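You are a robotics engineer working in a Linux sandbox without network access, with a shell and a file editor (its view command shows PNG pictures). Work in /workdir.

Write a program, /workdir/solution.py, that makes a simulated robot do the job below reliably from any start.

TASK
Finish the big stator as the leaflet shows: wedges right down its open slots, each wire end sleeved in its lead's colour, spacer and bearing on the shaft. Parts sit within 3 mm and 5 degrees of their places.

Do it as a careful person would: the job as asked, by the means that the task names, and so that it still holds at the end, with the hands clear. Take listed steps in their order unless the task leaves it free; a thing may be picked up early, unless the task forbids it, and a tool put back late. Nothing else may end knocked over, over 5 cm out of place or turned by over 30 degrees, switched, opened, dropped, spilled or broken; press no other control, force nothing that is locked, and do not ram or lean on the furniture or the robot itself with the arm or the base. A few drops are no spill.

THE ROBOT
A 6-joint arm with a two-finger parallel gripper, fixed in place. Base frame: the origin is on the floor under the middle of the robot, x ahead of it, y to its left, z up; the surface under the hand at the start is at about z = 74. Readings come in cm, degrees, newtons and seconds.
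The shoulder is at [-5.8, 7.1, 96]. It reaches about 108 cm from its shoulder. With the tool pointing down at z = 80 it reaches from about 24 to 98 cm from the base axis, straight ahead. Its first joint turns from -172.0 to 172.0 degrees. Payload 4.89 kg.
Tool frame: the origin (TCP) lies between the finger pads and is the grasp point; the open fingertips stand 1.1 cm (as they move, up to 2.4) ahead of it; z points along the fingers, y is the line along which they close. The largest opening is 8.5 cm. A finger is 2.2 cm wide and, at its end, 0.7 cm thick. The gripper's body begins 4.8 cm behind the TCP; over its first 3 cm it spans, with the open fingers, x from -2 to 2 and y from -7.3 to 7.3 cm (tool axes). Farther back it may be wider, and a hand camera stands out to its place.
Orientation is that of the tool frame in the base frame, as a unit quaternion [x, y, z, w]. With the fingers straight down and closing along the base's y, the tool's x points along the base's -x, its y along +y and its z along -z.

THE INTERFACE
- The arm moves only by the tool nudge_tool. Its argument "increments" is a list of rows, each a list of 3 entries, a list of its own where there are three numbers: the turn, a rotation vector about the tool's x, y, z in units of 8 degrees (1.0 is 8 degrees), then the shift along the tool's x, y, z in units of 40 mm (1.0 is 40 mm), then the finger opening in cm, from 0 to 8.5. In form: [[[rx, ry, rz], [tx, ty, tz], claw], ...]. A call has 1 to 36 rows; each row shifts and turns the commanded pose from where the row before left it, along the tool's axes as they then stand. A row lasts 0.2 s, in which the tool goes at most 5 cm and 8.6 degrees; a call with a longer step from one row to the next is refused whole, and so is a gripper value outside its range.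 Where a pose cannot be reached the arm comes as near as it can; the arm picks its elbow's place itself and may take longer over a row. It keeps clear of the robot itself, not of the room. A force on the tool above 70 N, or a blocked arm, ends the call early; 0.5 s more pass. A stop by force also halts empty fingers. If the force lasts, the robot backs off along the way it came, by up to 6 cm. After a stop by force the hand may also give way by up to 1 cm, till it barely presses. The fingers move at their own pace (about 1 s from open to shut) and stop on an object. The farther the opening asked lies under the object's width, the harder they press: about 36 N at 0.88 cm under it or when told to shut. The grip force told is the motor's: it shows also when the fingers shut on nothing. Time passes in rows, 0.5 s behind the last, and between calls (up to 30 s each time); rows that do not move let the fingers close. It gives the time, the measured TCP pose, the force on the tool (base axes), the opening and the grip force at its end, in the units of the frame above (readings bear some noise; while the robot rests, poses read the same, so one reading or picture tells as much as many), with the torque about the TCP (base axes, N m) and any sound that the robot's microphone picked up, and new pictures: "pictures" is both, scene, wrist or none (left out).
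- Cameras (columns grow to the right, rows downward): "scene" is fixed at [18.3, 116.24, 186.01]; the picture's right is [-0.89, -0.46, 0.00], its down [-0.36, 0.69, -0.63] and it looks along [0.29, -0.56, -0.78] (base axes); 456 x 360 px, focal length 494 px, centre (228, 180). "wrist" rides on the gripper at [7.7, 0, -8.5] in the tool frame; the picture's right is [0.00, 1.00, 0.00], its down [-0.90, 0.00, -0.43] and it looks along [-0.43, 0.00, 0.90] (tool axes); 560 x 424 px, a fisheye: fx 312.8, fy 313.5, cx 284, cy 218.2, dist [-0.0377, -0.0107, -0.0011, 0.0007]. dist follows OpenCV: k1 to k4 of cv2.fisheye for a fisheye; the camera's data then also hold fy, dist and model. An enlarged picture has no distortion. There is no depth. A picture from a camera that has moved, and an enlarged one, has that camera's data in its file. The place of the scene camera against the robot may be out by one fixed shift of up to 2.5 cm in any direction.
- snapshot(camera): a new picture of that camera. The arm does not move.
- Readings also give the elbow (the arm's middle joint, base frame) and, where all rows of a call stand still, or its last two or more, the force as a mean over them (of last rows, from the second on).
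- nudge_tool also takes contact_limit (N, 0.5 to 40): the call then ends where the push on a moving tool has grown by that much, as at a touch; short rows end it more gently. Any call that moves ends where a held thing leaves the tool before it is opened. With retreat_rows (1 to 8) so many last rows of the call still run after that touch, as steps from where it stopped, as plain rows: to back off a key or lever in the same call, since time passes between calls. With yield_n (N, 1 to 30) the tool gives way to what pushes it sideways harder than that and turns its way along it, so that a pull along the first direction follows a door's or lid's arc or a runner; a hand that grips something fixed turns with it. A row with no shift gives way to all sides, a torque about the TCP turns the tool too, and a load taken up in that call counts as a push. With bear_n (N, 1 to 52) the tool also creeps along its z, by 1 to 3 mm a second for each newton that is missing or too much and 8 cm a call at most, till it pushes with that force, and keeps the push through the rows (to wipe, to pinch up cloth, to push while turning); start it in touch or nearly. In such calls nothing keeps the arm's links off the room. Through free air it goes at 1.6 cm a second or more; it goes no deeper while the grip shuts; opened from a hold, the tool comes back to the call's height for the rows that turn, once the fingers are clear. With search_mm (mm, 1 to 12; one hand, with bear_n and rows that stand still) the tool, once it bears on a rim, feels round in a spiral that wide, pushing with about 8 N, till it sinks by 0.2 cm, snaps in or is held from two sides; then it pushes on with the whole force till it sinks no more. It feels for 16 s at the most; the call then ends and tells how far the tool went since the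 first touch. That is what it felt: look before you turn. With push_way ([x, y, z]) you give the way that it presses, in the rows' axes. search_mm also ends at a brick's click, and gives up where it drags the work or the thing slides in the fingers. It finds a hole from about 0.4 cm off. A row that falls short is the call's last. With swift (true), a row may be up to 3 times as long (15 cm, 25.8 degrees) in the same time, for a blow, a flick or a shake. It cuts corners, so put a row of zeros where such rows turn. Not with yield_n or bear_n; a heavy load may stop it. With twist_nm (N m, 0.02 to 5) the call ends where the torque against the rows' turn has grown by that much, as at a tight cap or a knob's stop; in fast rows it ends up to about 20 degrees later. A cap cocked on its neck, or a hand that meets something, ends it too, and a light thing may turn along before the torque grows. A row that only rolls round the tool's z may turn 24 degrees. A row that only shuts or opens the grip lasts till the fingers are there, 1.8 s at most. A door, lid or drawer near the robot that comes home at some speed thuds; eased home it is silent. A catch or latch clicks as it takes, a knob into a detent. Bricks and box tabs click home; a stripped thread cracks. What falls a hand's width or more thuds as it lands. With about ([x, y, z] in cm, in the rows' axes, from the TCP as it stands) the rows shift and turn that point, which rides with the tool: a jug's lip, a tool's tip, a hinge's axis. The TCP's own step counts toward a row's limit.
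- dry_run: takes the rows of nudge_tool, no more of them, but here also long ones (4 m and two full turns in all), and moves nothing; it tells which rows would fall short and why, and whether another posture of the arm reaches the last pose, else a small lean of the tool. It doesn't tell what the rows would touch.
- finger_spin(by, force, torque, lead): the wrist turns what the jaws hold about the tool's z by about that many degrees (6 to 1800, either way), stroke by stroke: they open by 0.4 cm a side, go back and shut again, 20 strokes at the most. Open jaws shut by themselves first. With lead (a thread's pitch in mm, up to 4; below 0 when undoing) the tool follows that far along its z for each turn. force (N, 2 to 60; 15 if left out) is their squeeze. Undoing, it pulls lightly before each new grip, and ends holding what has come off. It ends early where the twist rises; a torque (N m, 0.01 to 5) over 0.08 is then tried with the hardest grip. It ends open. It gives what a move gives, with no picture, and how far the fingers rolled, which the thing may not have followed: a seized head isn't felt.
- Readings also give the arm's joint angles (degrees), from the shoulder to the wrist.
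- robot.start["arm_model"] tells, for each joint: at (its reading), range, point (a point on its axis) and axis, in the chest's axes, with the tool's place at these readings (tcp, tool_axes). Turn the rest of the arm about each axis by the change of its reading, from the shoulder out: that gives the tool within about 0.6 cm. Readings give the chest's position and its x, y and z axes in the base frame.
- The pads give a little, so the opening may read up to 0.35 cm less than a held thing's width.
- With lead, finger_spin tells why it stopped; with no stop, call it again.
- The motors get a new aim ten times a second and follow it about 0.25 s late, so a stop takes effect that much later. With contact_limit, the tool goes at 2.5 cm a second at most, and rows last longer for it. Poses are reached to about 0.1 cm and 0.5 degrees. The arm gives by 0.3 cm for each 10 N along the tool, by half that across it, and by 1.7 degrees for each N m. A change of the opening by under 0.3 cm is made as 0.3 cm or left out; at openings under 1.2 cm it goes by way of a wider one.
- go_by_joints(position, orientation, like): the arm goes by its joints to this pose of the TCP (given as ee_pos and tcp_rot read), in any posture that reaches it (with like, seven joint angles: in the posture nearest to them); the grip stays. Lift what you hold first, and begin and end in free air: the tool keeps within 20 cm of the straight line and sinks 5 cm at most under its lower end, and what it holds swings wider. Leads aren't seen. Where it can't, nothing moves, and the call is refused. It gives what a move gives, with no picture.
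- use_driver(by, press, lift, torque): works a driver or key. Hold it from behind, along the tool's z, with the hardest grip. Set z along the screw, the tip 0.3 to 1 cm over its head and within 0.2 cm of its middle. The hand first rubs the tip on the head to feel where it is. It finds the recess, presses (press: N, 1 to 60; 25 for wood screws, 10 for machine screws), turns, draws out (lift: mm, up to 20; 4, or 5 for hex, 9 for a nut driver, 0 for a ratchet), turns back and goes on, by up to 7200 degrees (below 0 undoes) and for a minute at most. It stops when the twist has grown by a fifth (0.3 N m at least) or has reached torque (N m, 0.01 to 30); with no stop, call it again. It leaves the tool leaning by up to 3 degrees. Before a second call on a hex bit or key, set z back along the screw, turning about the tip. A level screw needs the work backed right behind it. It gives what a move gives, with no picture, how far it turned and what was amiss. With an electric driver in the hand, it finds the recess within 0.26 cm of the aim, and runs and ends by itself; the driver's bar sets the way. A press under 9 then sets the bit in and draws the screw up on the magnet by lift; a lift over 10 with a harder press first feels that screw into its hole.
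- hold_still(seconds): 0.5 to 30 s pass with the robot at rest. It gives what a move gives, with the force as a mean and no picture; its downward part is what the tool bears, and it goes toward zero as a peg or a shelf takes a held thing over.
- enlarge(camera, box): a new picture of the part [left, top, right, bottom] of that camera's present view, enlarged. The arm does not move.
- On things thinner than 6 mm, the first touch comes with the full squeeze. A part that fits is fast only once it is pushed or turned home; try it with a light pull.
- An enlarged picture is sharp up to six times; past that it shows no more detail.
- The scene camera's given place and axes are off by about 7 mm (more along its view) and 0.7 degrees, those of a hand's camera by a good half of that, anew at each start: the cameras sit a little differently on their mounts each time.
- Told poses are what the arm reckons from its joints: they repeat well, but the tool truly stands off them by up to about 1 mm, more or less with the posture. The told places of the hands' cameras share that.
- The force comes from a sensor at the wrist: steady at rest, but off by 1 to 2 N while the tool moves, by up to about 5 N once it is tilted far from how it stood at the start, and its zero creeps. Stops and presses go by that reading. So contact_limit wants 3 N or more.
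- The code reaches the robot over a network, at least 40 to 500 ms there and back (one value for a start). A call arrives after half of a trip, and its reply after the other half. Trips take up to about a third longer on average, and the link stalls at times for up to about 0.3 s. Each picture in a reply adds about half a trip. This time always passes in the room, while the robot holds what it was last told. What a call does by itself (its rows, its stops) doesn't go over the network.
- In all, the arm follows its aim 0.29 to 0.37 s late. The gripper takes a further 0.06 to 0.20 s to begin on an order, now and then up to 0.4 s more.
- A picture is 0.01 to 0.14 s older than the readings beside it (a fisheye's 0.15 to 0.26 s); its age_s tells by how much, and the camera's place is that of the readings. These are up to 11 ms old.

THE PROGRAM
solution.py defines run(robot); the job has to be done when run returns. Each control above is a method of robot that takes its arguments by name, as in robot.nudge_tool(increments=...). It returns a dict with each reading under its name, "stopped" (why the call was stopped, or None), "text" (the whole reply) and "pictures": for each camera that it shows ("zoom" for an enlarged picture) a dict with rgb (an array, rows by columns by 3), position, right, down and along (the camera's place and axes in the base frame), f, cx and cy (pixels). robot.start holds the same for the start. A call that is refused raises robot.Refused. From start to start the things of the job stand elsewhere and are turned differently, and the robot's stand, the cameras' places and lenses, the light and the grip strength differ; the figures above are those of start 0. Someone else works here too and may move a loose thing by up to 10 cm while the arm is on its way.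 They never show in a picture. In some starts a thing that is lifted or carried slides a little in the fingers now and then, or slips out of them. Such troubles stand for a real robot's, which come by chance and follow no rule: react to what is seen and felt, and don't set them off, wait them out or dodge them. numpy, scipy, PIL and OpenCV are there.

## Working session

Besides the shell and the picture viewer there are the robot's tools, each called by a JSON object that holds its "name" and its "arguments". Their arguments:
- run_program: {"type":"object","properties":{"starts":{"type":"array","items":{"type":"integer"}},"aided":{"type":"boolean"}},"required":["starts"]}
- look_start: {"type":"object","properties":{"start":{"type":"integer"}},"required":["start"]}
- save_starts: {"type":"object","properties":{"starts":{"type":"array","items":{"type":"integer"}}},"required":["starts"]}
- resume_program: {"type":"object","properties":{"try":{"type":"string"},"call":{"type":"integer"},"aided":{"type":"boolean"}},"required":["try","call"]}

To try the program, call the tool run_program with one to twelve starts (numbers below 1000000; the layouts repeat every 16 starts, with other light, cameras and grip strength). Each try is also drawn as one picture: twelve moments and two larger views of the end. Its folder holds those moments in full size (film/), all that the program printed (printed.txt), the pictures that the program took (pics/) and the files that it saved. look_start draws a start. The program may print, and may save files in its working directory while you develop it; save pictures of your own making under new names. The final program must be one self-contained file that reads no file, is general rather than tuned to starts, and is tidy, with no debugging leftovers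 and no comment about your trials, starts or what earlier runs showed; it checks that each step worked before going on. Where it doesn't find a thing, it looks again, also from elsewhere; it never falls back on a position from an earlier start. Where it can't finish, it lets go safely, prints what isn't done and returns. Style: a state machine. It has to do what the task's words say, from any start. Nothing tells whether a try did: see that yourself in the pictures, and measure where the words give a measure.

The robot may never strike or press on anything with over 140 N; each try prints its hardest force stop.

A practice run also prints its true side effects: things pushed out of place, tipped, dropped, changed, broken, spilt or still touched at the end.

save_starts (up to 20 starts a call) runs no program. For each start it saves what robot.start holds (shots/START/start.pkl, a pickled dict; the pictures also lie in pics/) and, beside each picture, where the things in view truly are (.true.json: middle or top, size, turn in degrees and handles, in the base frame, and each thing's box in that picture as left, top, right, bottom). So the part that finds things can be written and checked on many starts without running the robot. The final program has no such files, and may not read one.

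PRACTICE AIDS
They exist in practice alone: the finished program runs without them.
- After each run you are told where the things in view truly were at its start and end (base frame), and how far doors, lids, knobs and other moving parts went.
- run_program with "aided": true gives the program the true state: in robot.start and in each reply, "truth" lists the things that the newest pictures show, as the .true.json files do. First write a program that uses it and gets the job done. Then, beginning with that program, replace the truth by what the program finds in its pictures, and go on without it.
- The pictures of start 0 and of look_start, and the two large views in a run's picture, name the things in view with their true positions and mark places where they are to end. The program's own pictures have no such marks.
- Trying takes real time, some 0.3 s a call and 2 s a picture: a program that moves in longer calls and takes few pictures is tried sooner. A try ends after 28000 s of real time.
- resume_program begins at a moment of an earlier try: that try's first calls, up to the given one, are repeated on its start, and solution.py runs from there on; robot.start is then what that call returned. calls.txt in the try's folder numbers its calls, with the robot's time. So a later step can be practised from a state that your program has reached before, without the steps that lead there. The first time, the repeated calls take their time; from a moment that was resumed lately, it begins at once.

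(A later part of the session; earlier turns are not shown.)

{"name": "run_program", "arguments": {"starts": [16,17,18,19,20,21]}}

```text
start 16: the program ran to its end; ended at 205 s after 123 calls; force stops 0; side effects: none; picture: runs/019_start16/film.png
truly, at the start (base frame, cm): red sleeve middle [60.9, 31.6, 77.3], turned -90.0 degrees; blue sleeve middle [61.0, 24.0, 77.3], turned -90.0 degrees; black sleeve middle [61.0, 27.8, 77.3], turned -90.0 degrees; brass spacer middle [77.8, 39.5, 74.5], turned 85.0 degrees; sealed bearing middle [69.8, 28.7, 74.6], turned 85.0 degrees
truly, at the end (base frame, cm): slot wedge middle [64.5, 53.1, 79.9], turned -90.0 degrees; slot wedge middle [54.2, 72.6, 76.2], turned -94.0 degrees; slot wedge middle [53.9, 69.2, 76.2], turned -94.0 degrees; slot wedge middle [53.7, 65.5, 76.2], turned -94.0 degrees; slot wedge middle [67.8, 52.2, 79.9], turned -120.0 degrees; slot wedge middle [59.2, 72.4, 76.2], turned -94.0 degrees; slot wedge middle [58.9, 68.7, 76.2], turned -94.0 degrees; slot wedge middle [62.7, 59.1, 74.1], turned 39.0 degrees; red sleeve middle [60.9, 31.6, 77.3], turned -90.0 degrees; blue sleeve middle [61.0, 24.0, 77.3], turned -90.0 degrees; yellow sleeve middle [60.9, 35.4, 77.3], turned -90.0 degrees; black sleeve middle [61.0, 27.8, 77.3], turned -90.0 degrees; brass spacer middle [77.8, 39.5, 74.5], turned 85.0 degrees; sealed bearing middle [69.8, 28.7, 74.6], turned 85.0 degrees; big unfinished stator middle [64.5, 46.5, 82.1], turned -90.0 degrees; slotted wedge block middle [56.3, 67.2, 74.8], turned -94.0 degrees
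wedge at 120 degrees: it slipped out

start 17: the program ran to its end; ended at 746 s after 369 calls; force stops 0; side effects: none; picture: runs/019_start17/film.png
truly, at the start (base frame, cm): slot wedge middle [77.1, 40.3, 76.2], turned -100.0 degrees; slot wedge middle [74.0, 51.8, 76.2], turned -100.0 degrees; slot wedge middle [73.4, 48.2, 76.2], turned -100.0 degrees; slot wedge middle [72.8, 44.7, 76.2], turned -100.0 degrees; slot wedge middle [72.2, 41.1, 76.2], turned -100.0 degrees; slot wedge middle [78.9, 50.9, 76.2], turned -100.0 degrees; slot wedge middle [78.3, 47.4, 76.2], turned -100.0 degrees; slot wedge middle [77.7, 43.8, 76.2], turned -100.0 degrees; brass spacer middle [84.3, 16.1, 74.5], turned 133.0 degrees; sealed bearing middle [77.3, 2.3, 74.6], turned -106.0 degrees; sleeve peg block middle [66.7, 1.5, 75.5], turned -96.0 degrees
truly, at the end (base frame, cm): red sleeve middle [66.9, 3.4, 77.3], turned -96.0 degrees; blue sleeve middle [66.1, -4.2, 77.3], turned -96.0 degrees; yellow sleeve middle [67.3, 7.2, 77.3], turned -96.0 degrees; black sleeve middle [66.5, -0.4, 77.3], turned -96.0 degrees; brass spacer middle [74.5, 26.5, 82.2], turned 15.0 degrees; sealed bearing middle [76.9, -7.5, 74.6], turned -103.0 degrees; sleeve peg block middle [66.7, 1.5, 75.5], turned -96.0 degrees; big unfinished stator middle [74.5, 26.5, 82.1], turned -90.0 degrees; stator leaflet middle [101.1, 34.1, 87.3], turned -88.0 degrees; slotted wedge block middle [75.5, 46.0, 74.8], turned -100.0 degrees
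bearing: it isn't in the fingers

start 18: the program ran to its end; ended at 276 s after 151 calls; force stops 0; side effects: none; picture: runs/019_start18/film.png
truly, at the start (base frame, cm): slot wedge middle [76.3, 52.7, 76.2], turned -70.0 degrees; slot wedge middle [67.8, 61.1, 76.2], turned -70.0 degrees; slot wedge middle [69.1, 57.7, 76.2], turned -70.0 degrees; slot wedge middle [70.3, 54.4, 76.2], turned -70.0 degrees; slot wedge middle [71.6, 51.0, 76.2], turned -70.0 degrees; slot wedge middle [72.5, 62.8, 76.2], turned -70.0 degrees; slot wedge middle [73.8, 59.5, 76.2], turned -70.0 degrees; slot wedge middle [75.0, 56.1, 76.2], turned -70.0 degrees; brass spacer middle [78.3, 11.3, 74.5], turned 62.0 degrees; sealed bearing middle [67.8, 2.0, 74.6], turned 14.0 degrees; sleeve peg block middle [54.2, 12.1, 75.5], turned -125.0 degrees; big unfinished stator middle [69.5, 31.5, 82.1], turned -90.0 degrees
truly, at the end (base frame, cm): slot wedge middle [66.2, 37.3, 79.9], turned -60.0 degrees; slot wedge middle [67.9, 60.9, 76.2], turned -70.0 degrees; slot wedge middle [69.2, 57.6, 76.2], turned -70.0 degrees; slot wedge middle [69.5, 38.1, 79.9], turned -90.0 degrees; slot wedge middle [72.8, 37.2, 79.9], turned -120.0 degrees; slot wedge middle [72.6, 62.6, 76.2], turned -70.0 degrees; slot wedge middle [73.9, 59.3, 76.2], turned -70.0 degrees; slot wedge middle [75.1, 55.9, 76.2], turned -70.0 degrees; red sleeve middle [55.3, 13.7, 77.3], turned -125.0 degrees; blue sleeve middle [51.0, 7.4, 77.3], turned -125.0 degrees; yellow sleeve middle [57.4, 16.8, 77.3], turned -125.0 degrees; black sleeve middle [53.1, 10.6, 77.3], turned -125.0 degrees; brass spacer middle [78.3, 11.3, 74.5], turned 62.0 degrees; sealed bearing middle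 [67.8, 2.0, 74.6], turned 14.0 degrees; big unfinished stator middle [69.5, 31.5, 82.1], turned -90.0 degrees; sleeve peg block middle [54.2, 12.1, 75.5], turned -125.0 degrees
wedge at 270 degrees: it slipped out

start 19: the program ran to its end; ended at 1033 s after 646 calls; force stops 0; side effects: none; picture: runs/019_start19/film.png
truly, at the start (base frame, cm): slot wedge middle [58.6, 51.2, 76.2], turned -107.0 degrees; slot wedge middle [57.0, 63.0, 76.2], turned -107.0 degrees; slot wedge middle [56.0, 59.6, 76.2], turned -107.0 degrees; slot wedge middle [54.9, 56.1, 76.2], turned -107.0 degrees; slot wedge middle [53.8, 52.7, 76.2], turned -107.0 degrees; slot wedge middle [61.8, 61.5, 76.2], turned -107.0 degrees; slot wedge middle [60.7, 58.1, 76.2], turned -107.0 degrees; slot wedge middle [59.7, 54.6, 76.2], turned -107.0 degrees; yellow sleeve middle [51.4, 17.3, 77.3], turned -114.0 degrees; brass spacer middle [72.8, 4.8, 74.5], turned -86.0 degrees; sealed bearing middle [68.4, 14.8, 74.6], turned -49.0 degrees; sleeve peg block middle [49.1, 12.0, 75.5], turned -114.0 degrees; big unfinished stator middle [64.5, 31.5, 82.1], turned -90.0 degrees
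truly, at the end (base frame, cm): slot wedge middle [67.8, 37.3, 79.9], turned -120.0 degrees; slot wedge middle [61.2, 25.8, 79.9], turned -120.0 degrees; slot wedge middle [58.8, 34.8, 79.9], turned -30.0 degrees; slot wedge middle [61.2, 37.3, 79.9], turned -60.0 degrees; slot wedge middle [64.5, 38.2, 79.9], turned -90.0 degrees; slot wedge middle [58.8, 28.2, 79.9], turned -150.0 degrees; slot wedge middle [64.5, 24.9, 79.9], turned -90.0 degrees; slot wedge middle [57.9, 31.6, 79.9], turned 0.0 degrees; red sleeve middle [63.4, 35.7, 82.9], turned -165.0 degrees; blue sleeve middle [60.6, 33.4, 82.9], turned -115.0 degrees; yellow sleeve middle [60.6, 29.7, 82.9], turned -65.0 degrees; black sleeve middle [63.4, 27.4, 82.9], turned -15.0 degrees; sealed bearing middle [64.5, 31.5, 83.4], turned -61.0 degrees; big unfinished stator middle [64.5, 31.5, 82.1], turned -90.0 degrees; stator leaflet middle [88.8, 41.2, 87.3], turned -94.0 degrees; sleeve peg block middle [49.1, 12.0, 75.5], turned -114.0 degrees

start 20: the program ran to its end; ended at 1019 s after 539 calls; force stops 0; side effects: none; picture: runs/019_start20/film.png
truly, at the start (base frame, cm): red sleeve middle [52.5, 11.3, 77.3], turned -53.0 degrees; blue sleeve middle [57.1, 5.3, 77.3], turned -53.0 degrees; yellow sleeve middle [50.3, 14.4, 77.3], turned -53.0 degrees; black sleeve middle [54.8, 8.3, 77.3], turned -53.0 degrees; brass spacer middle [76.1, 5.5, 74.5], turned -130.0 degrees; sealed bearing middle [70.9, -2.8, 74.6], turned 136.0 degrees
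truly, at the end (base frame, cm): slot wedge middle [64.5, 38.1, 79.9], turned -90.0 degrees; slot wedge middle [61.2, 25.8, 79.9], turned -120.0 degrees; slot wedge middle [58.8, 34.8, 79.9], turned -30.0 degrees; slot wedge middle [61.2, 37.2, 79.9], turned -60.0 degrees; slot wedge middle [67.8, 37.2, 79.9], turned -120.0 degrees; slot wedge middle [58.8, 28.2, 79.9], turned -150.0 degrees; slot wedge middle [57.9, 31.5, 79.9], turned 0.0 degrees; slot wedge middle [64.5, 24.9, 79.9], turned -90.0 degrees; red sleeve middle [63.4, 35.6, 82.9], turned -165.0 degrees; blue sleeve middle [60.7, 33.3, 82.9], turned -115.0 degrees; yellow sleeve middle [60.7, 29.7, 82.9], turned -65.0 degrees; black sleeve middle [63.5, 27.4, 82.9], turned -14.0 degrees; sealed bearing middle [64.5, 31.5, 83.4], turned 135.0 degrees; big unfinished stator middle [64.5, 31.5, 82.1], turned -90.0 degrees; stator leaflet middle [84.8, 35.1, 87.3], turned -92.0 degrees; slotted wedge block middle [63.3, 52.4, 74.8], turned -68.0 degrees

start 21: the program ran to its end; ended at 922 s after 544 calls; force stops 0; side effects: none; picture: runs/019_start21/film.png
truly, at the start (base frame, cm): red sleeve middle [62.8, 6.2, 77.3], turned -69.0 degrees; blue sleeve middle [65.5, -0.9, 77.3], turned -69.0 degrees; yellow sleeve middle [61.4, 9.8, 77.3], turned -69.0 degrees; black sleeve middle [64.1, 2.7, 77.3], turned -69.0 degrees; brass spacer middle [74.6, 20.7, 74.5], turned -13.0 degrees; sealed bearing middle [74.1, -1.3, 74.6], turned 70.0 degrees
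truly, at the end (base frame, cm): slot wedge middle [69.5, 38.1, 79.9], turned -90.0 degrees; slot wedge middle [63.8, 34.8, 79.9], turned -30.0 degrees; slot wedge middle [62.9, 31.5, 79.9], turned 0.0 degrees; slot wedge middle [66.2, 37.2, 79.9], turned -60.0 degrees; slot wedge middle [72.8, 37.2, 79.9], turned -120.0 degrees; slot wedge middle [63.8, 28.2, 79.9], turned -150.0 degrees; slot wedge middle [66.2, 25.8, 79.9], turned -120.0 degrees; slot wedge middle [69.5, 24.9, 79.9], turned -90.0 degrees; red sleeve middle [68.5, 35.6, 82.9], turned -165.0 degrees; blue sleeve middle [65.7, 33.3, 82.9], turned -114.0 degrees; yellow sleeve middle [65.6, 29.7, 82.9], turned -65.0 degrees; black sleeve middle [68.4, 27.3, 82.9], turned -15.0 degrees; sealed bearing middle [69.5, 31.5, 83.4], turned 76.0 degrees; big unfinished stator middle [69.5, 31.5, 82.1], turned -90.0 degrees; stator leaflet middle [94.7, 19.1, 87.3], turned -82.0 degrees; sleeve peg block middle [63.5, 4.4, 75.5], turned -69.0 degrees
```

```bash
cd /workdir && ls && wc -l dev/*.py && cat dev/build.sh
```

```text
data
dev
m.png
m2.png
m3.png
m_scene.png
m_wrist.png
pics
runs
shots
solution.py
start0
   22 dev/an5.py
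   23 dev/ba0.py
   50 dev/ba1.py
   57 dev/base.py
   13 dev/brief.py
   19 dev/coarse.py
   27 dev/dbg.py
   13 dev/e1.py
   22 dev/e2.py
   16 dev/e3.py
   21 dev/e4.py
   25 dev/e5.py
   17 dev/e6.py
   25 dev/edge.py
   18 dev/load.py
   11 dev/mont.py
  272 dev/p1_vision.py
  248 dev/p2_parts.py
  171 dev/p3_hand.py
  305 dev/p4_job.py
    5 dev/show.py
    9 dev/t1.py
   13 dev/t2.py
   12 dev/t3.py
    8 dev/t4.py
   14 dev/t5.py
   10 dev/t6.py
   21 dev/t7.py
    9 dev/t8.py
    4 dev/t9.py
   22 dev/x0.py
   15 dev/x1.py
   17 dev/x2.py
   27 dev/x3.py
   26 dev/x4.py
   11 dev/x5.py
    5 dev/x6.py
 1603 total
#!/bin/sh
# build.sh [final|extra.py]
cd /workdir/dev
if [ "$1" = final ]; then cat p1_vision.py p2_parts.py p3_hand.py p4_job.py | grep -v '#dbg' > ../solution.py
else cat p1_vision.py p2_parts.py p3_hand.py p4_job.py dbg.py $1 > ../solution.py; fi
python3 -c "import ast;ast.parse(open('/workdir/solution.py').read())"
```

```bash
cd /workdir && cat dev/p1_vision.py dev/p2_parts.py
```

```text
"""Finishes the rewound stator as its leaflet shows: wedges, spacer, bearing, sleeves.

Lengths are in cm and angles in degrees. The hand camera is calibrated on the stator;
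each part is then measured where it stands, again in the fingers, and set in by sight
and touch.
"""
from dataclasses import dataclass

import cv2
import numpy as np
from scipy import ndimage
from scipy.optimize import least_squares
from scipy.spatial.transform import Rotation

UP = np.array([0.0, 0.0, 1.0])

# The stator: origin in the middle of the core's top, x to the back, heights over the core.
CORE_HEIGHT = 6.5
CORE_R = 7.0
SHAFT_TOP, SHAFT_BORE = 8.45, 0.487
VENT_CIRCLE, VENT_R = 2.344, 0.362
SLOT_IN, SLOT_OUT, SLOT_HALF = 6.47, 6.79, 0.339
SLOT_R = (SLOT_IN + SLOT_OUT) / 2
SLOT_ORDER = (60, 90, 120, 270, 150, 180, 210, 240)
WIRE_R, WIRE_FOOT, WIRE_TIP = 4.25, 0.74, 3.37
WIRE_ANGLES = (105, 155, 205, 255)


# ---------------------------------------------------------------- geometry

def heading(angle):
    """The level unit vector(s) at this angle."""
    a = np.radians(angle)
    return np.stack([np.cos(a), np.sin(a), np.zeros_like(a)], -1)


def bearing_of(v):
    return float(np.degrees(np.arctan2(v[1], v[0])))


def wrap(angle, period=360.0):
    return (angle + period / 2) % period - period / 2


def turn(rotvec):
    return Rotation.from_rotvec(rotvec, degrees=True).as_matrix()


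def unit(v):
    return v / np.maximum(np.linalg.norm(v, axis=-1, keepdims=True), 1e-12)


def pointing_down(yaw, lean=0.0):
    """Tool axes with the fingers down and the camera looking toward `yaw`.

    A positive lean turns the camera's view toward straight down.
    """
    return turn(UP * yaw) @ np.diag([-1.0, 1.0, -1.0]) @ turn([0, lean, 0])


def circle(centre, radius, n):
    """Points of a level circle and their outward normals."""
    out = heading(np.arange(n) * 360.0 / n)
    return np.asarray(centre) + radius * out, out


# ---------------------------------------------------------------- pictures

class View:
    """A picture with its camera.

    `mount` corrects the told camera: a shift and a turn in its own axes, and the
    focal length in per cent.
    """

    def __init__(self, picture, mount=None):
        self.picture = picture
        self.rgb = picture.get("rgb")
        u, _, vt = np.linalg.svd(np.stack([picture[k] for k in ("right", "down", "along")], 1))
        self.told_axes, self.told_at = u @ vt, np.asarray(picture["position"], float)
        self.centre = np.array([picture["cx"], picture["cy"]])
        self.dist = picture["dist"] if picture.get("model") == "fisheye" else None
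        self.correct(np.zeros(7) if mount is None else mount)

    def correct(self, mount):
        self.at = self.told_at + self.told_axes @ mount[:3]
        self.axes = self.told_axes @ turn(mount[3:6])
        f = self.picture["f"]
        self.f = np.array([f, self.picture.get("fy", f)]) * (1 + mount[6] / 100)
        return self

    def project(self, points):
        c = (np.asarray(points, float) - self.at) @ self.axes
        if self.dist is None:
            return self.centre + self.f * c[..., :2] / np.maximum(c[..., 2:], 1e-3)
        r = np.maximum(np.linalg.norm(c[..., :2], axis=-1, keepdims=True), 1e-9)
        t = np.arctan2(r, c[..., 2:])
        bent = t * np.polyval([*self.dist[::-1], 1.0], np.minimum(t, 1.3) ** 2)
        return self.centre + self.f * bent * c[..., :2] / r

    def shows(self, pixels, margin=2):
        h, w = self.rgb.shape[:2]
        return ((pixels > margin) & (pixels < np.array([w, h]) - margin)).all(-1)

    def plan(self, centre, half, step):
        """The picture laid on the level plane through `centre`, and the points of that plane."""
        g = np.arange(-round(half / step), round(half / step) + 1) * step
        points = np.asarray(centre) + np.stack(np.meshgrid(g, g, [0.0], indexing="ij"), -1)[:, :, 0]
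        return sample(self.rgb, self.project(points), cv2.BORDER_CONSTANT), points


def sample(image, pixels, border=cv2.BORDER_REPLICATE):
    """The image at a 2-d array of pixel places."""
    p = np.clip(pixels - 0.5, -1e4, 1e4).astype(np.float32)
    return cv2.remap(image.astype(np.float32), p[..., 0], p[..., 1], cv2.INTER_LINEAR, borderMode=border)


def grey(rgb):
    return rgb.astype(np.float32).mean(-1)


def log_ratio(rgb, a, b):
    """How much channel a outweighs channel b, whatever the brightness."""
    return np.log((rgb[..., a] + 8.0) / (rgb[..., b] + 8.0)).astype(np.float32)


def peak(score):
    return np.unravel_index(np.argmax(score), score.shape)


def area_mean(image, mask):
    return cv2.filter2D(image, -1, (mask / mask.sum()).astype(np.float32))


def polar_grid(half, step):
    g = np.arange(-round(half / step), round(half / step) + 1) * step
    x, y = np.meshgrid(g, g, indexing="ij")
    return np.hypot(x, y), np.degrees(np.arctan2(y, x))


def find_edges(image, pixels, normals, reach):
    """The steepest rise of the image along each normal within `reach` pixels, and its slope.

    With a colour image, the steepest change of either sign counts.
    """
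    steps = np.arange(-reach - 1.5, reach + 1.51, 0.5)
    along = np.stack([-normals[:, 1], normals[:, 0]], 1)
    line = pixels[:, None] + steps[None, :, None] * normals[:, None]
    profile = sum(sample(image, line + k * along[:, None]) for k in (-1.5, 0, 1.5)) / 3
    slope = 2 * ndimage.gaussian_filter1d(profile, 1.6, axis=1, order=1)
    if slope.ndim == 3:
        slope = np.linalg.norm(slope, axis=2)
    rows = np.arange(len(pixels))
    i = np.argmax(slope[:, 3:-3], 1) + 3
    a, b, c = slope[rows, i - 1], slope[rows, i], slope[rows, i + 1]
    offset = steps[i] + 0.5 * np.clip(0.5 * (a - c) / np.minimum(a - 2 * b + c, -1e-9), -1, 1)
    return pixels + offset[:, None] * normals, np.where((b >= a) & (b >= c), b, 0.0)


def level_normals(view, points, outward):
    """Picture normals of level edges that face `outward`."""
    pixels = view.project(points)
    along = unit(view.project(points + 0.01 * np.cross(UP, outward)) - pixels)
    normals = np.stack([along[:, 1], -along[:, 0]], 1)
    side = np.sum(normals * (view.project(points + 0.01 * outward) - pixels), 1)
    return pixels, normals * np.sign(side)[:, None]


# ---------------------------------------------------------------- the stator

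def find_stator(view, centre, half):
    """Where the ring of copper windings lies in the picture, or None."""
    step = 0.3
    rgb, points = view.plan(centre, half, step)
    copper = (np.clip((log_ratio(rgb, 0, 1) - 0.15) / 0.3, 0, 1)
              * np.clip((log_ratio(rgb, 1, 2) - 0.1) / 0.3, 0, 1))
    r, angle = polar_grid(9.6, step)
    ring = np.min([area_mean(copper, (r > 3.8) & (r < 6.2) & (abs(wrap(angle - a)) < 60))
                   for a in range(0, 360, 60)], 0)
    score = ring - 0.7 * area_mean(copper, r < 2.7) - 0.7 * area_mean(copper, (r > 7.5) & (r < 9.5))
    return points[peak(score)] if score.max() > 0.3 else None


def stator_edges(slots):
    """Points on the edges of the stator's dark openings, and their normals, in its own frame."""
    edges = [circle(VENT_CIRCLE * heading(a), VENT_R, 16) for a in range(30, 360, 60)]
    edges.append(circle(UP * SHAFT_TOP, SHAFT_BORE, 32))
    for angle in slots:
        out, side = heading(angle), heading(angle + 90)
        for s in (-1, 1):
            for r in np.linspace(SLOT_IN, SLOT_OUT, 7)[2:5]:
                edges.append(([r * out + s * SLOT_HALF * side], [s * side]))
            for w in (0.6 * s * SLOT_HALF, 0.75 * s * SLOT_HALF):
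                edges.append(([SLOT_OUT * out + w * side, SLOT_IN * out + w * side], [out, -out]))
    return np.vstack([e[0] for e in edges]), np.vstack([e[1] for e in edges])


def match_stator(view, centre, yaws):
    """The middle and yaw that lay the vents and open slots best on dark spots of the picture."""
    step, reach = 0.06, 26
    rgb, points = view.plan(centre, 9.0, step)
    light = np.log(rgb.max(-1) + 12)
    dark = cv2.GaussianBlur(light, None, 0.45 / step) - cv2.GaussianBlur(light, None, 0.12 / step)
    dark = np.clip(dark, -0.1, 0.5)
    spots = np.vstack([VENT_CIRCLE * heading(np.arange(30, 360, 60.0)),
                       SLOT_R * heading(np.array(SLOT_ORDER, float))])
    mid = len(dark) // 2
    best = (-1.0, None, None)
    for yaw in yaws:
        cells = np.round((spots @ turn(UP * yaw).T)[:, :2] / step).astype(int) + mid
        score = sum(dark[i - reach:i + reach + 1, j - reach:j + reach + 1] for i, j in cells) / len(cells)
        if score.max() > best[0]:
            i, j = peak(score)
            best = (score.max(), points[mid - reach + i, mid - reach + j], yaw)
    return best


def see_stator_edges(view, centre, yaw, slots, reach):
    """The stator's edge points (own frame) that the picture shows, their pixels and normals."""
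    own, outward = stator_edges(slots)
    axes = turn(UP * yaw)
    pixels, normals = level_normals(view, centre + own @ axes.T, outward @ axes.T)
    found, slope = find_edges(grey(view.rgb), pixels, normals, reach)
    good = (slope > 5) & view.shows(pixels)
    return own[good], found[good], normals[good]


def edge_misfit(view, centre, yaw, seen):
    own, found, normals = seen
    return np.sum((view.project(centre + own @ turn(UP * yaw).T) - found) * normals, 1)


def calibrate(views, rough):
    """The stator's middle and yaw and the camera's mount error, from views all round it.

    Returns None where the model doesn't fit every view.
    """
    yaw = match_stator(views[0], rough, np.arange(0, 360, 1.5))[2]
    seen = []
    for view in views:
        _, centre, own_yaw = match_stator(view, rough, yaw + np.arange(-3, 3.1, 0.75))
        pose = np.r_[centre, own_yaw, 0, 0]

        def tipped(x, view=view):
            """The view swung about the stator, which shifts the shaft's top against the core."""
            swing = turn([x[4], x[5], 0])
            view.correct(np.zeros(7))
            view.at, view.axes = x[:3] + swing @ (view.at - x[:3]), swing @ view.axes
            return view

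        for reach in (7, 5, 3, 2):
            edges = see_stator_edges(tipped(pose), pose[:3], pose[3], SLOT_ORDER, reach)
            if len(edges[0]) < 80:
                return None
            pose = least_squares(lambda x: np.r_[edge_misfit(tipped(x), x[:3], x[3], edges), x[4:] * 0.3],
                                 pose, loss="cauchy", f_scale=reach / 5).x
        seen.append(edges)

    spread = np.array([0.5, 0.5, 0.5, 0.8, 0.8, 0.8, 0.3])

    def misfit(x):
        sway = x[11:].reshape(-1, 3)
        edges = [edge_misfit(v.correct(x[4:11]), x[:3] + s, x[3], e) for v, s, e in zip(views, sway, seen)]
        return np.r_[np.concatenate(edges), 0.3 * x[4:11] / spread, 0.3 * x[11:] / 0.015]

    x = least_squares(misfit, np.r_[rough, yaw, np.zeros(7 + 3 * len(views))], loss="soft_l1", f_scale=0.5).x
    x = least_squares(misfit, x, loss="cauchy", f_scale=0.5).x
    errors = np.split(np.abs(misfit(x)), np.cumsum([len(e[0]) for e in seen]))[:-1]
    if max(np.median(e) for e in errors) > 0.45 or np.abs(x[11:]).max() > 0.12:
        return None
    log('calibrated', x[:4], x[4:11], [np.median(e) for e in errors], np.abs(x[11:]).max())  #dbg
    return level(x[:3], x[3]), x[4:11]


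# ---------------------------------------------------------------- fitting shapes to edges

class Pose:
    """A place and axes; `pose(points)` takes points of its own frame to the outer one."""

    def __init__(self, at, axes=np.eye(3)):
        self.at, self.axes = np.asarray(at, float), axes

    def __call__(self, points):
        return self.at + np.asarray(points) @ self.axes.T

    def __matmul__(self, inner):
        return Pose(self(inner.at), self.axes @ inner.axes)

    def inverse(self):
        return Pose(-self.at @ self.axes, self.axes.T)

    def moved(self, x):
        """Shifted by x[:3] and turned by x[3:], in its own axes."""
        return self @ Pose(x[:3], turn(x[3:]))

    @property
    def yaw(self):
        return bearing_of(self.axes[:, 0])


def level(at, yaw):
    return Pose(at, turn(UP * yaw))


def box(length, width, low, high):
    return np.array([[x * length / 2, y * width / 2, z] for x in (-1, 1) for y in (-1, 1) for z in (low, high)])


def outline(corners, spacing):
    """The edges of a convex body: its silhouette in a view."""
    def edges(view, pose):
        pixels = view.project(pose(corners))
        hull = cv2.convexHull(pixels.astype(np.float32), returnPoints=False)[:, 0]
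        own, normals = [], []
        for i, j in zip(hull, np.roll(hull, -1)):
            n = max(round(np.linalg.norm(corners[j] - corners[i]) / spacing), 1)
            points = corners[i] + (np.arange(n)[:, None] + 0.5) / n * (corners[j] - corners[i])
            here = view.project(pose(points))
            along = unit(view.project(pose(points + 0.001 * (corners[j] - corners[i]))) - here)
            own.append(points)
            normals.append(np.stack([-along[:, 1], along[:, 0]], 1))
        return np.vstack(own), np.vstack(normals)
    return edges


def only(edges, wanted):
    """The part of the edges whose height in their own frame is wanted."""
    def some(view, pose):
        own, normals = edges(view, pose)
        keep = wanted(own[:, 2])
        return own[keep], normals[keep]
    return some


def fit(view, image, edges, guess, spread, reaches, least):
    """The pose near the guess that lays the model's edges on the picture's, and the share that fits.

    `edges` gives model points with the picture direction in which the image rises there;
    `spread` is how far each of the guess's six values may be off; `reaches` are the search
    widths in cm, and `least` is the weakest slope that counts as an edge.
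    """
    spread = np.asarray(spread, float)
    scale = view.f[0] / np.linalg.norm(guess.at - view.at)
    x = np.zeros(6)
    for reach in reaches:
        pose = guess.moved(x * spread)
        own, normals = edges(view, pose)
        pixels = view.project(pose(own))
        shown = view.shows(pixels)
        if shown.sum() < 8:
            return guess, 0.0
        found, slope = find_edges(image, pixels[shown], normals[shown], max(round(reach * scale), 2))
        good = slope > least
        own, found, normals = own[shown][good], found[good], normals[shown][good]

        def misfit(x):
            return np.sum((view.project(guess.moved(x * spread)(own)) - found) * normals, 1)

        width = max(reach * scale / 4, 0.6)
        x = least_squares(lambda x: np.r_[np.arcsinh(2 * misfit(x) / width) / 2, 0.5 * x], x,
                          loss="soft_l1", f_scale=1.0).x
    return guess.moved(x * spread), np.sum(np.abs(misfit(x)) < max(0.025 * scale, 1.2)) / len(shown)


# ---------------------------------------------------------------- the parts

def round_section(radius, z):
    return circle(UP * z, radius, 20)[0]


def ring_edges(height, rims):
    """The edges of a ring's bright top faces. A rim is (radius, chamfer, side on which it is dark)."""
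    def edges(view, pose):
        toward = unit((view.at - pose.at) @ pose.axes * [1, 1, 0])
        own, normals = [], []
        for radius, chamfer, dark in rims:
            points, out = circle(UP * height, radius, 48)
            points += chamfer * (dark * out - UP) * (dark * out @ toward > -0.5)[:, None]
            own.append(points)
            normals.append(level_normals(view, pose(points), -dark * out @ pose.axes.T)[1])
        return np.vstack(own), np.vstack(normals)
    return edges


@dataclass(frozen=True, eq=False)
class Kind:
    """A kind of part. Its frame: origin in the middle of its lower end, z up, y from pad to pad."""
    name: str
    height: float
    width: float
    held: float  # how much of its height the fingers take
    opening: float
    edges: object


WEDGE_CORNERS = np.vstack([box(0.6, 0.28, 0.17, 3.03), box(0.4, 0.16, 0.0, 3.2)])
SLEEVE_CORNERS = np.vstack([round_section(0.3, 0.0), round_section(0.3, 3.4)])
WEDGE = Kind("wedge", 3.2, 0.28, 1.0, 1.6, outline(WEDGE_CORNERS, 0.05))
SLEEVE = Kind("sleeve", 3.4, 0.6, 1.0, 1.8, outline(SLEEVE_CORNERS, 0.05))
SPACER = Kind("spacer", 1.0, 2.3, 0.65, 3.6, ring_edges(1.0, [(1.12, 0.035, 1), (0.84, 0.07, -1)]))
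BEARING = Kind("bearing", 1.3, 4.2, 1.0, 5.5, ring_edges(1.3, [(1.77, 0.035, -1), (1.137, 0.035, 1)]))


@dataclass(frozen=True, eq=False)
class Block:
    """A wooden block in which parts stand. Its frame: origin on the table, y along its length."""
    name: str
    size: tuple
    stands: np.ndarray


BLOCK_HEIGHT = 1.6
WEDGE_BLOCK = Block("wedge block", (9.0, 15.5),
                    np.array([[x, y, 0.6] for x in (-2.5, 2.5) for y in (-5.4, -1.8, 1.8, 5.4)]))
PEG_BLOCK = Block("peg block", (5.0, 15.6), np.array([[0.0, y, 1.6] for y in (-5.7, -1.9, 1.9, 5.7)]))


# ---------------------------------------------------------------- finding things on the table

def hues(rgb):
    """Red over green and green over blue."""
    return np.stack([log_ratio(rgb, 0, 1), log_ratio(rgb, 1, 2)], -1)


def ramp(value, low, high):
    return np.clip((value - low) / (high - low), 0, 1).astype(np.float32)


def table_hue(view, stator):
    rgb, points = view.plan(stator.at - UP * CORE_HEIGHT, 25, 0.5)
    own = stator.inverse()(points)
    return np.median(hues(rgb)[(own[..., 0] < 0) & (np.hypot(own[..., 0], own[..., 1]) > 12)], 0)


def glares(rgb):
    return ramp(rgb[..., 0], 240, 250)


def is_table(rgb, tint):
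    return ramp(np.linalg.norm(hues(rgb) - tint, axis=-1), 0.14, 0.08) * (rgb.max(-1) > 30) * (1 - glares(rgb))


def is_wood(rgb, tint):
    warm, yellow = np.moveaxis(hues(rgb) - tint, -1, 0)
    return np.maximum(ramp(warm, 0.1, 0.2) * ramp(warm, 0.65, 0.5) * ramp(yellow, -0.02, 0.05), glares(rgb))


def find_block(view, tint, centre, half, block):
    """The rough pose of the block, or None."""
    step = 0.4
    rgb, points = view.plan(centre + UP * BLOCK_HEIGHT, half, step)
    wood, table = is_wood(rgb, tint), is_table(rgb, tint)
    r, angle = polar_grid(12, step)
    best, pose = 0.6, None
    for yaw in range(0, 180, 6):
        a = np.radians(angle - yaw)
        out = np.maximum(abs(r * np.cos(a)) - block.size[0] / 2, abs(r * np.sin(a)) - block.size[1] / 2)
        band = (out > 0.8) & (out < 2.4)
        score = area_mean(wood, out < 0) * np.sqrt(np.abs(area_mean(table, band))) - 2 * area_mean(wood, band)
        if score.max() > best:
            best, pose = score.max(), level(points[peak(score)] - UP * BLOCK_HEIGHT, yaw)
    log("  find", block.name, best)  #dbg
    return pose


def fit_block(view, guess, block):
    edges = outline(box(*block.size, 0, BLOCK_HEIGHT), 0.4)
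    warm = 255 * log_ratio(view.rgb, 0, 1)
    pose, share = fit(view, warm, edges, guess, [2, 2, 0, 0, 0, 10], (1.2, 0.8, 0.4, 0.2), 4)
    log("  fit", block.name, pose.at, pose.yaw, share)  #dbg
    return pose if share > 0.4 else None


def find_ring(view, tint, centre, half, kind):
    """The rough pose of the spacer or the bearing, or None."""
    step = 0.12
    rgb, points = view.plan(centre + UP * kind.height, half, step)
    r, angle = polar_grid(kind.width / 2 + 1.7, step)
    sides = [abs(wrap(angle - a)) < 45 for a in range(0, 360, 90)]
    if kind is SPACER:
        warm, yellow = np.moveaxis(hues(rgb) - tint, -1, 0)
        image = np.maximum(ramp(yellow, 0.1, 0.3) * ramp(warm, 0.7, 0.55), glares(rgb))
        face, beside, least = (r > 0.8) & (r < 1.1), (r > 1.9) & (r < 2.3), 0.55
    else:
        image = np.log(grey(rgb) + 10)
        face, beside, least = (abs(r - 0.98) < 0.12) | (abs(r - 1.92) < 0.12), abs(r - 1.45) < 0.2, 0.2
    score = np.min([area_mean(image, face & s) - area_mean(image, beside & s) / (1 + (kind is SPACER))
                    for s in sides], 0)
    score *= ramp(area_mean(is_table(rgb, tint), (r > kind.width / 2 + 0.7) & (r < kind.width / 2 + 1.6)), 0.2, 0.6)
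    log("  find", kind.name, score.max(), points[peak(score)])  #dbg
    return Pose(points[peak(score)] - UP * kind.height) if score.max() > least else None


def find_leaflet(view, tint, stator):
    """The pose of the leaflet's foot, with x pointing to the back."""
    step = 0.5
    rgb, points = view.plan(stator.at - UP * CORE_HEIGHT, 45, step)
    table = is_table(rgb, tint)
    warm, yellow = np.moveaxis(hues(rgb) - tint, -1, 0)
    bright = grey(rgb) / np.median(grey(rgb)[table > 0.9])
    paper = ramp(bright, 0.9, 1.1) * ramp(warm, 0.05, 0.1) * ramp(yellow, 0.08, 0.03)
    behind = stator.inverse()(points)[..., 0] > 5
    r, angle = polar_grid(22, step)
    best, pose = 1.2, None
    for yaw in stator.yaw + np.arange(-30, 31, 3):
        back, within = r * np.cos(np.radians(angle - yaw)), abs(r * np.sin(np.radians(angle - yaw))) < 21
        score = behind * (area_mean(paper, within & (back > 0) & (back < 1.5))
                          + area_mean(table - paper, within & (back < 0) & (back > -1.5)))
        if score.max() > best:
            best, pose = score.max(), level(points[peak(score)], yaw)
    return pose


COLOURS = {"red": (1.05, 0.15), "yellow": (0.32, 1.05), "blue": (-0.25, -0.6), "black": (0.18, 0.0)}


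def colour_along(view, tint, low, high):
    """The hue and brightness that the picture shows along a line."""
    rgb = np.median(sample(view.rgb, view.project(np.linspace(low, high, 15))[None])[0], 0)
    return hues(rgb) - tint, rgb.mean()
```

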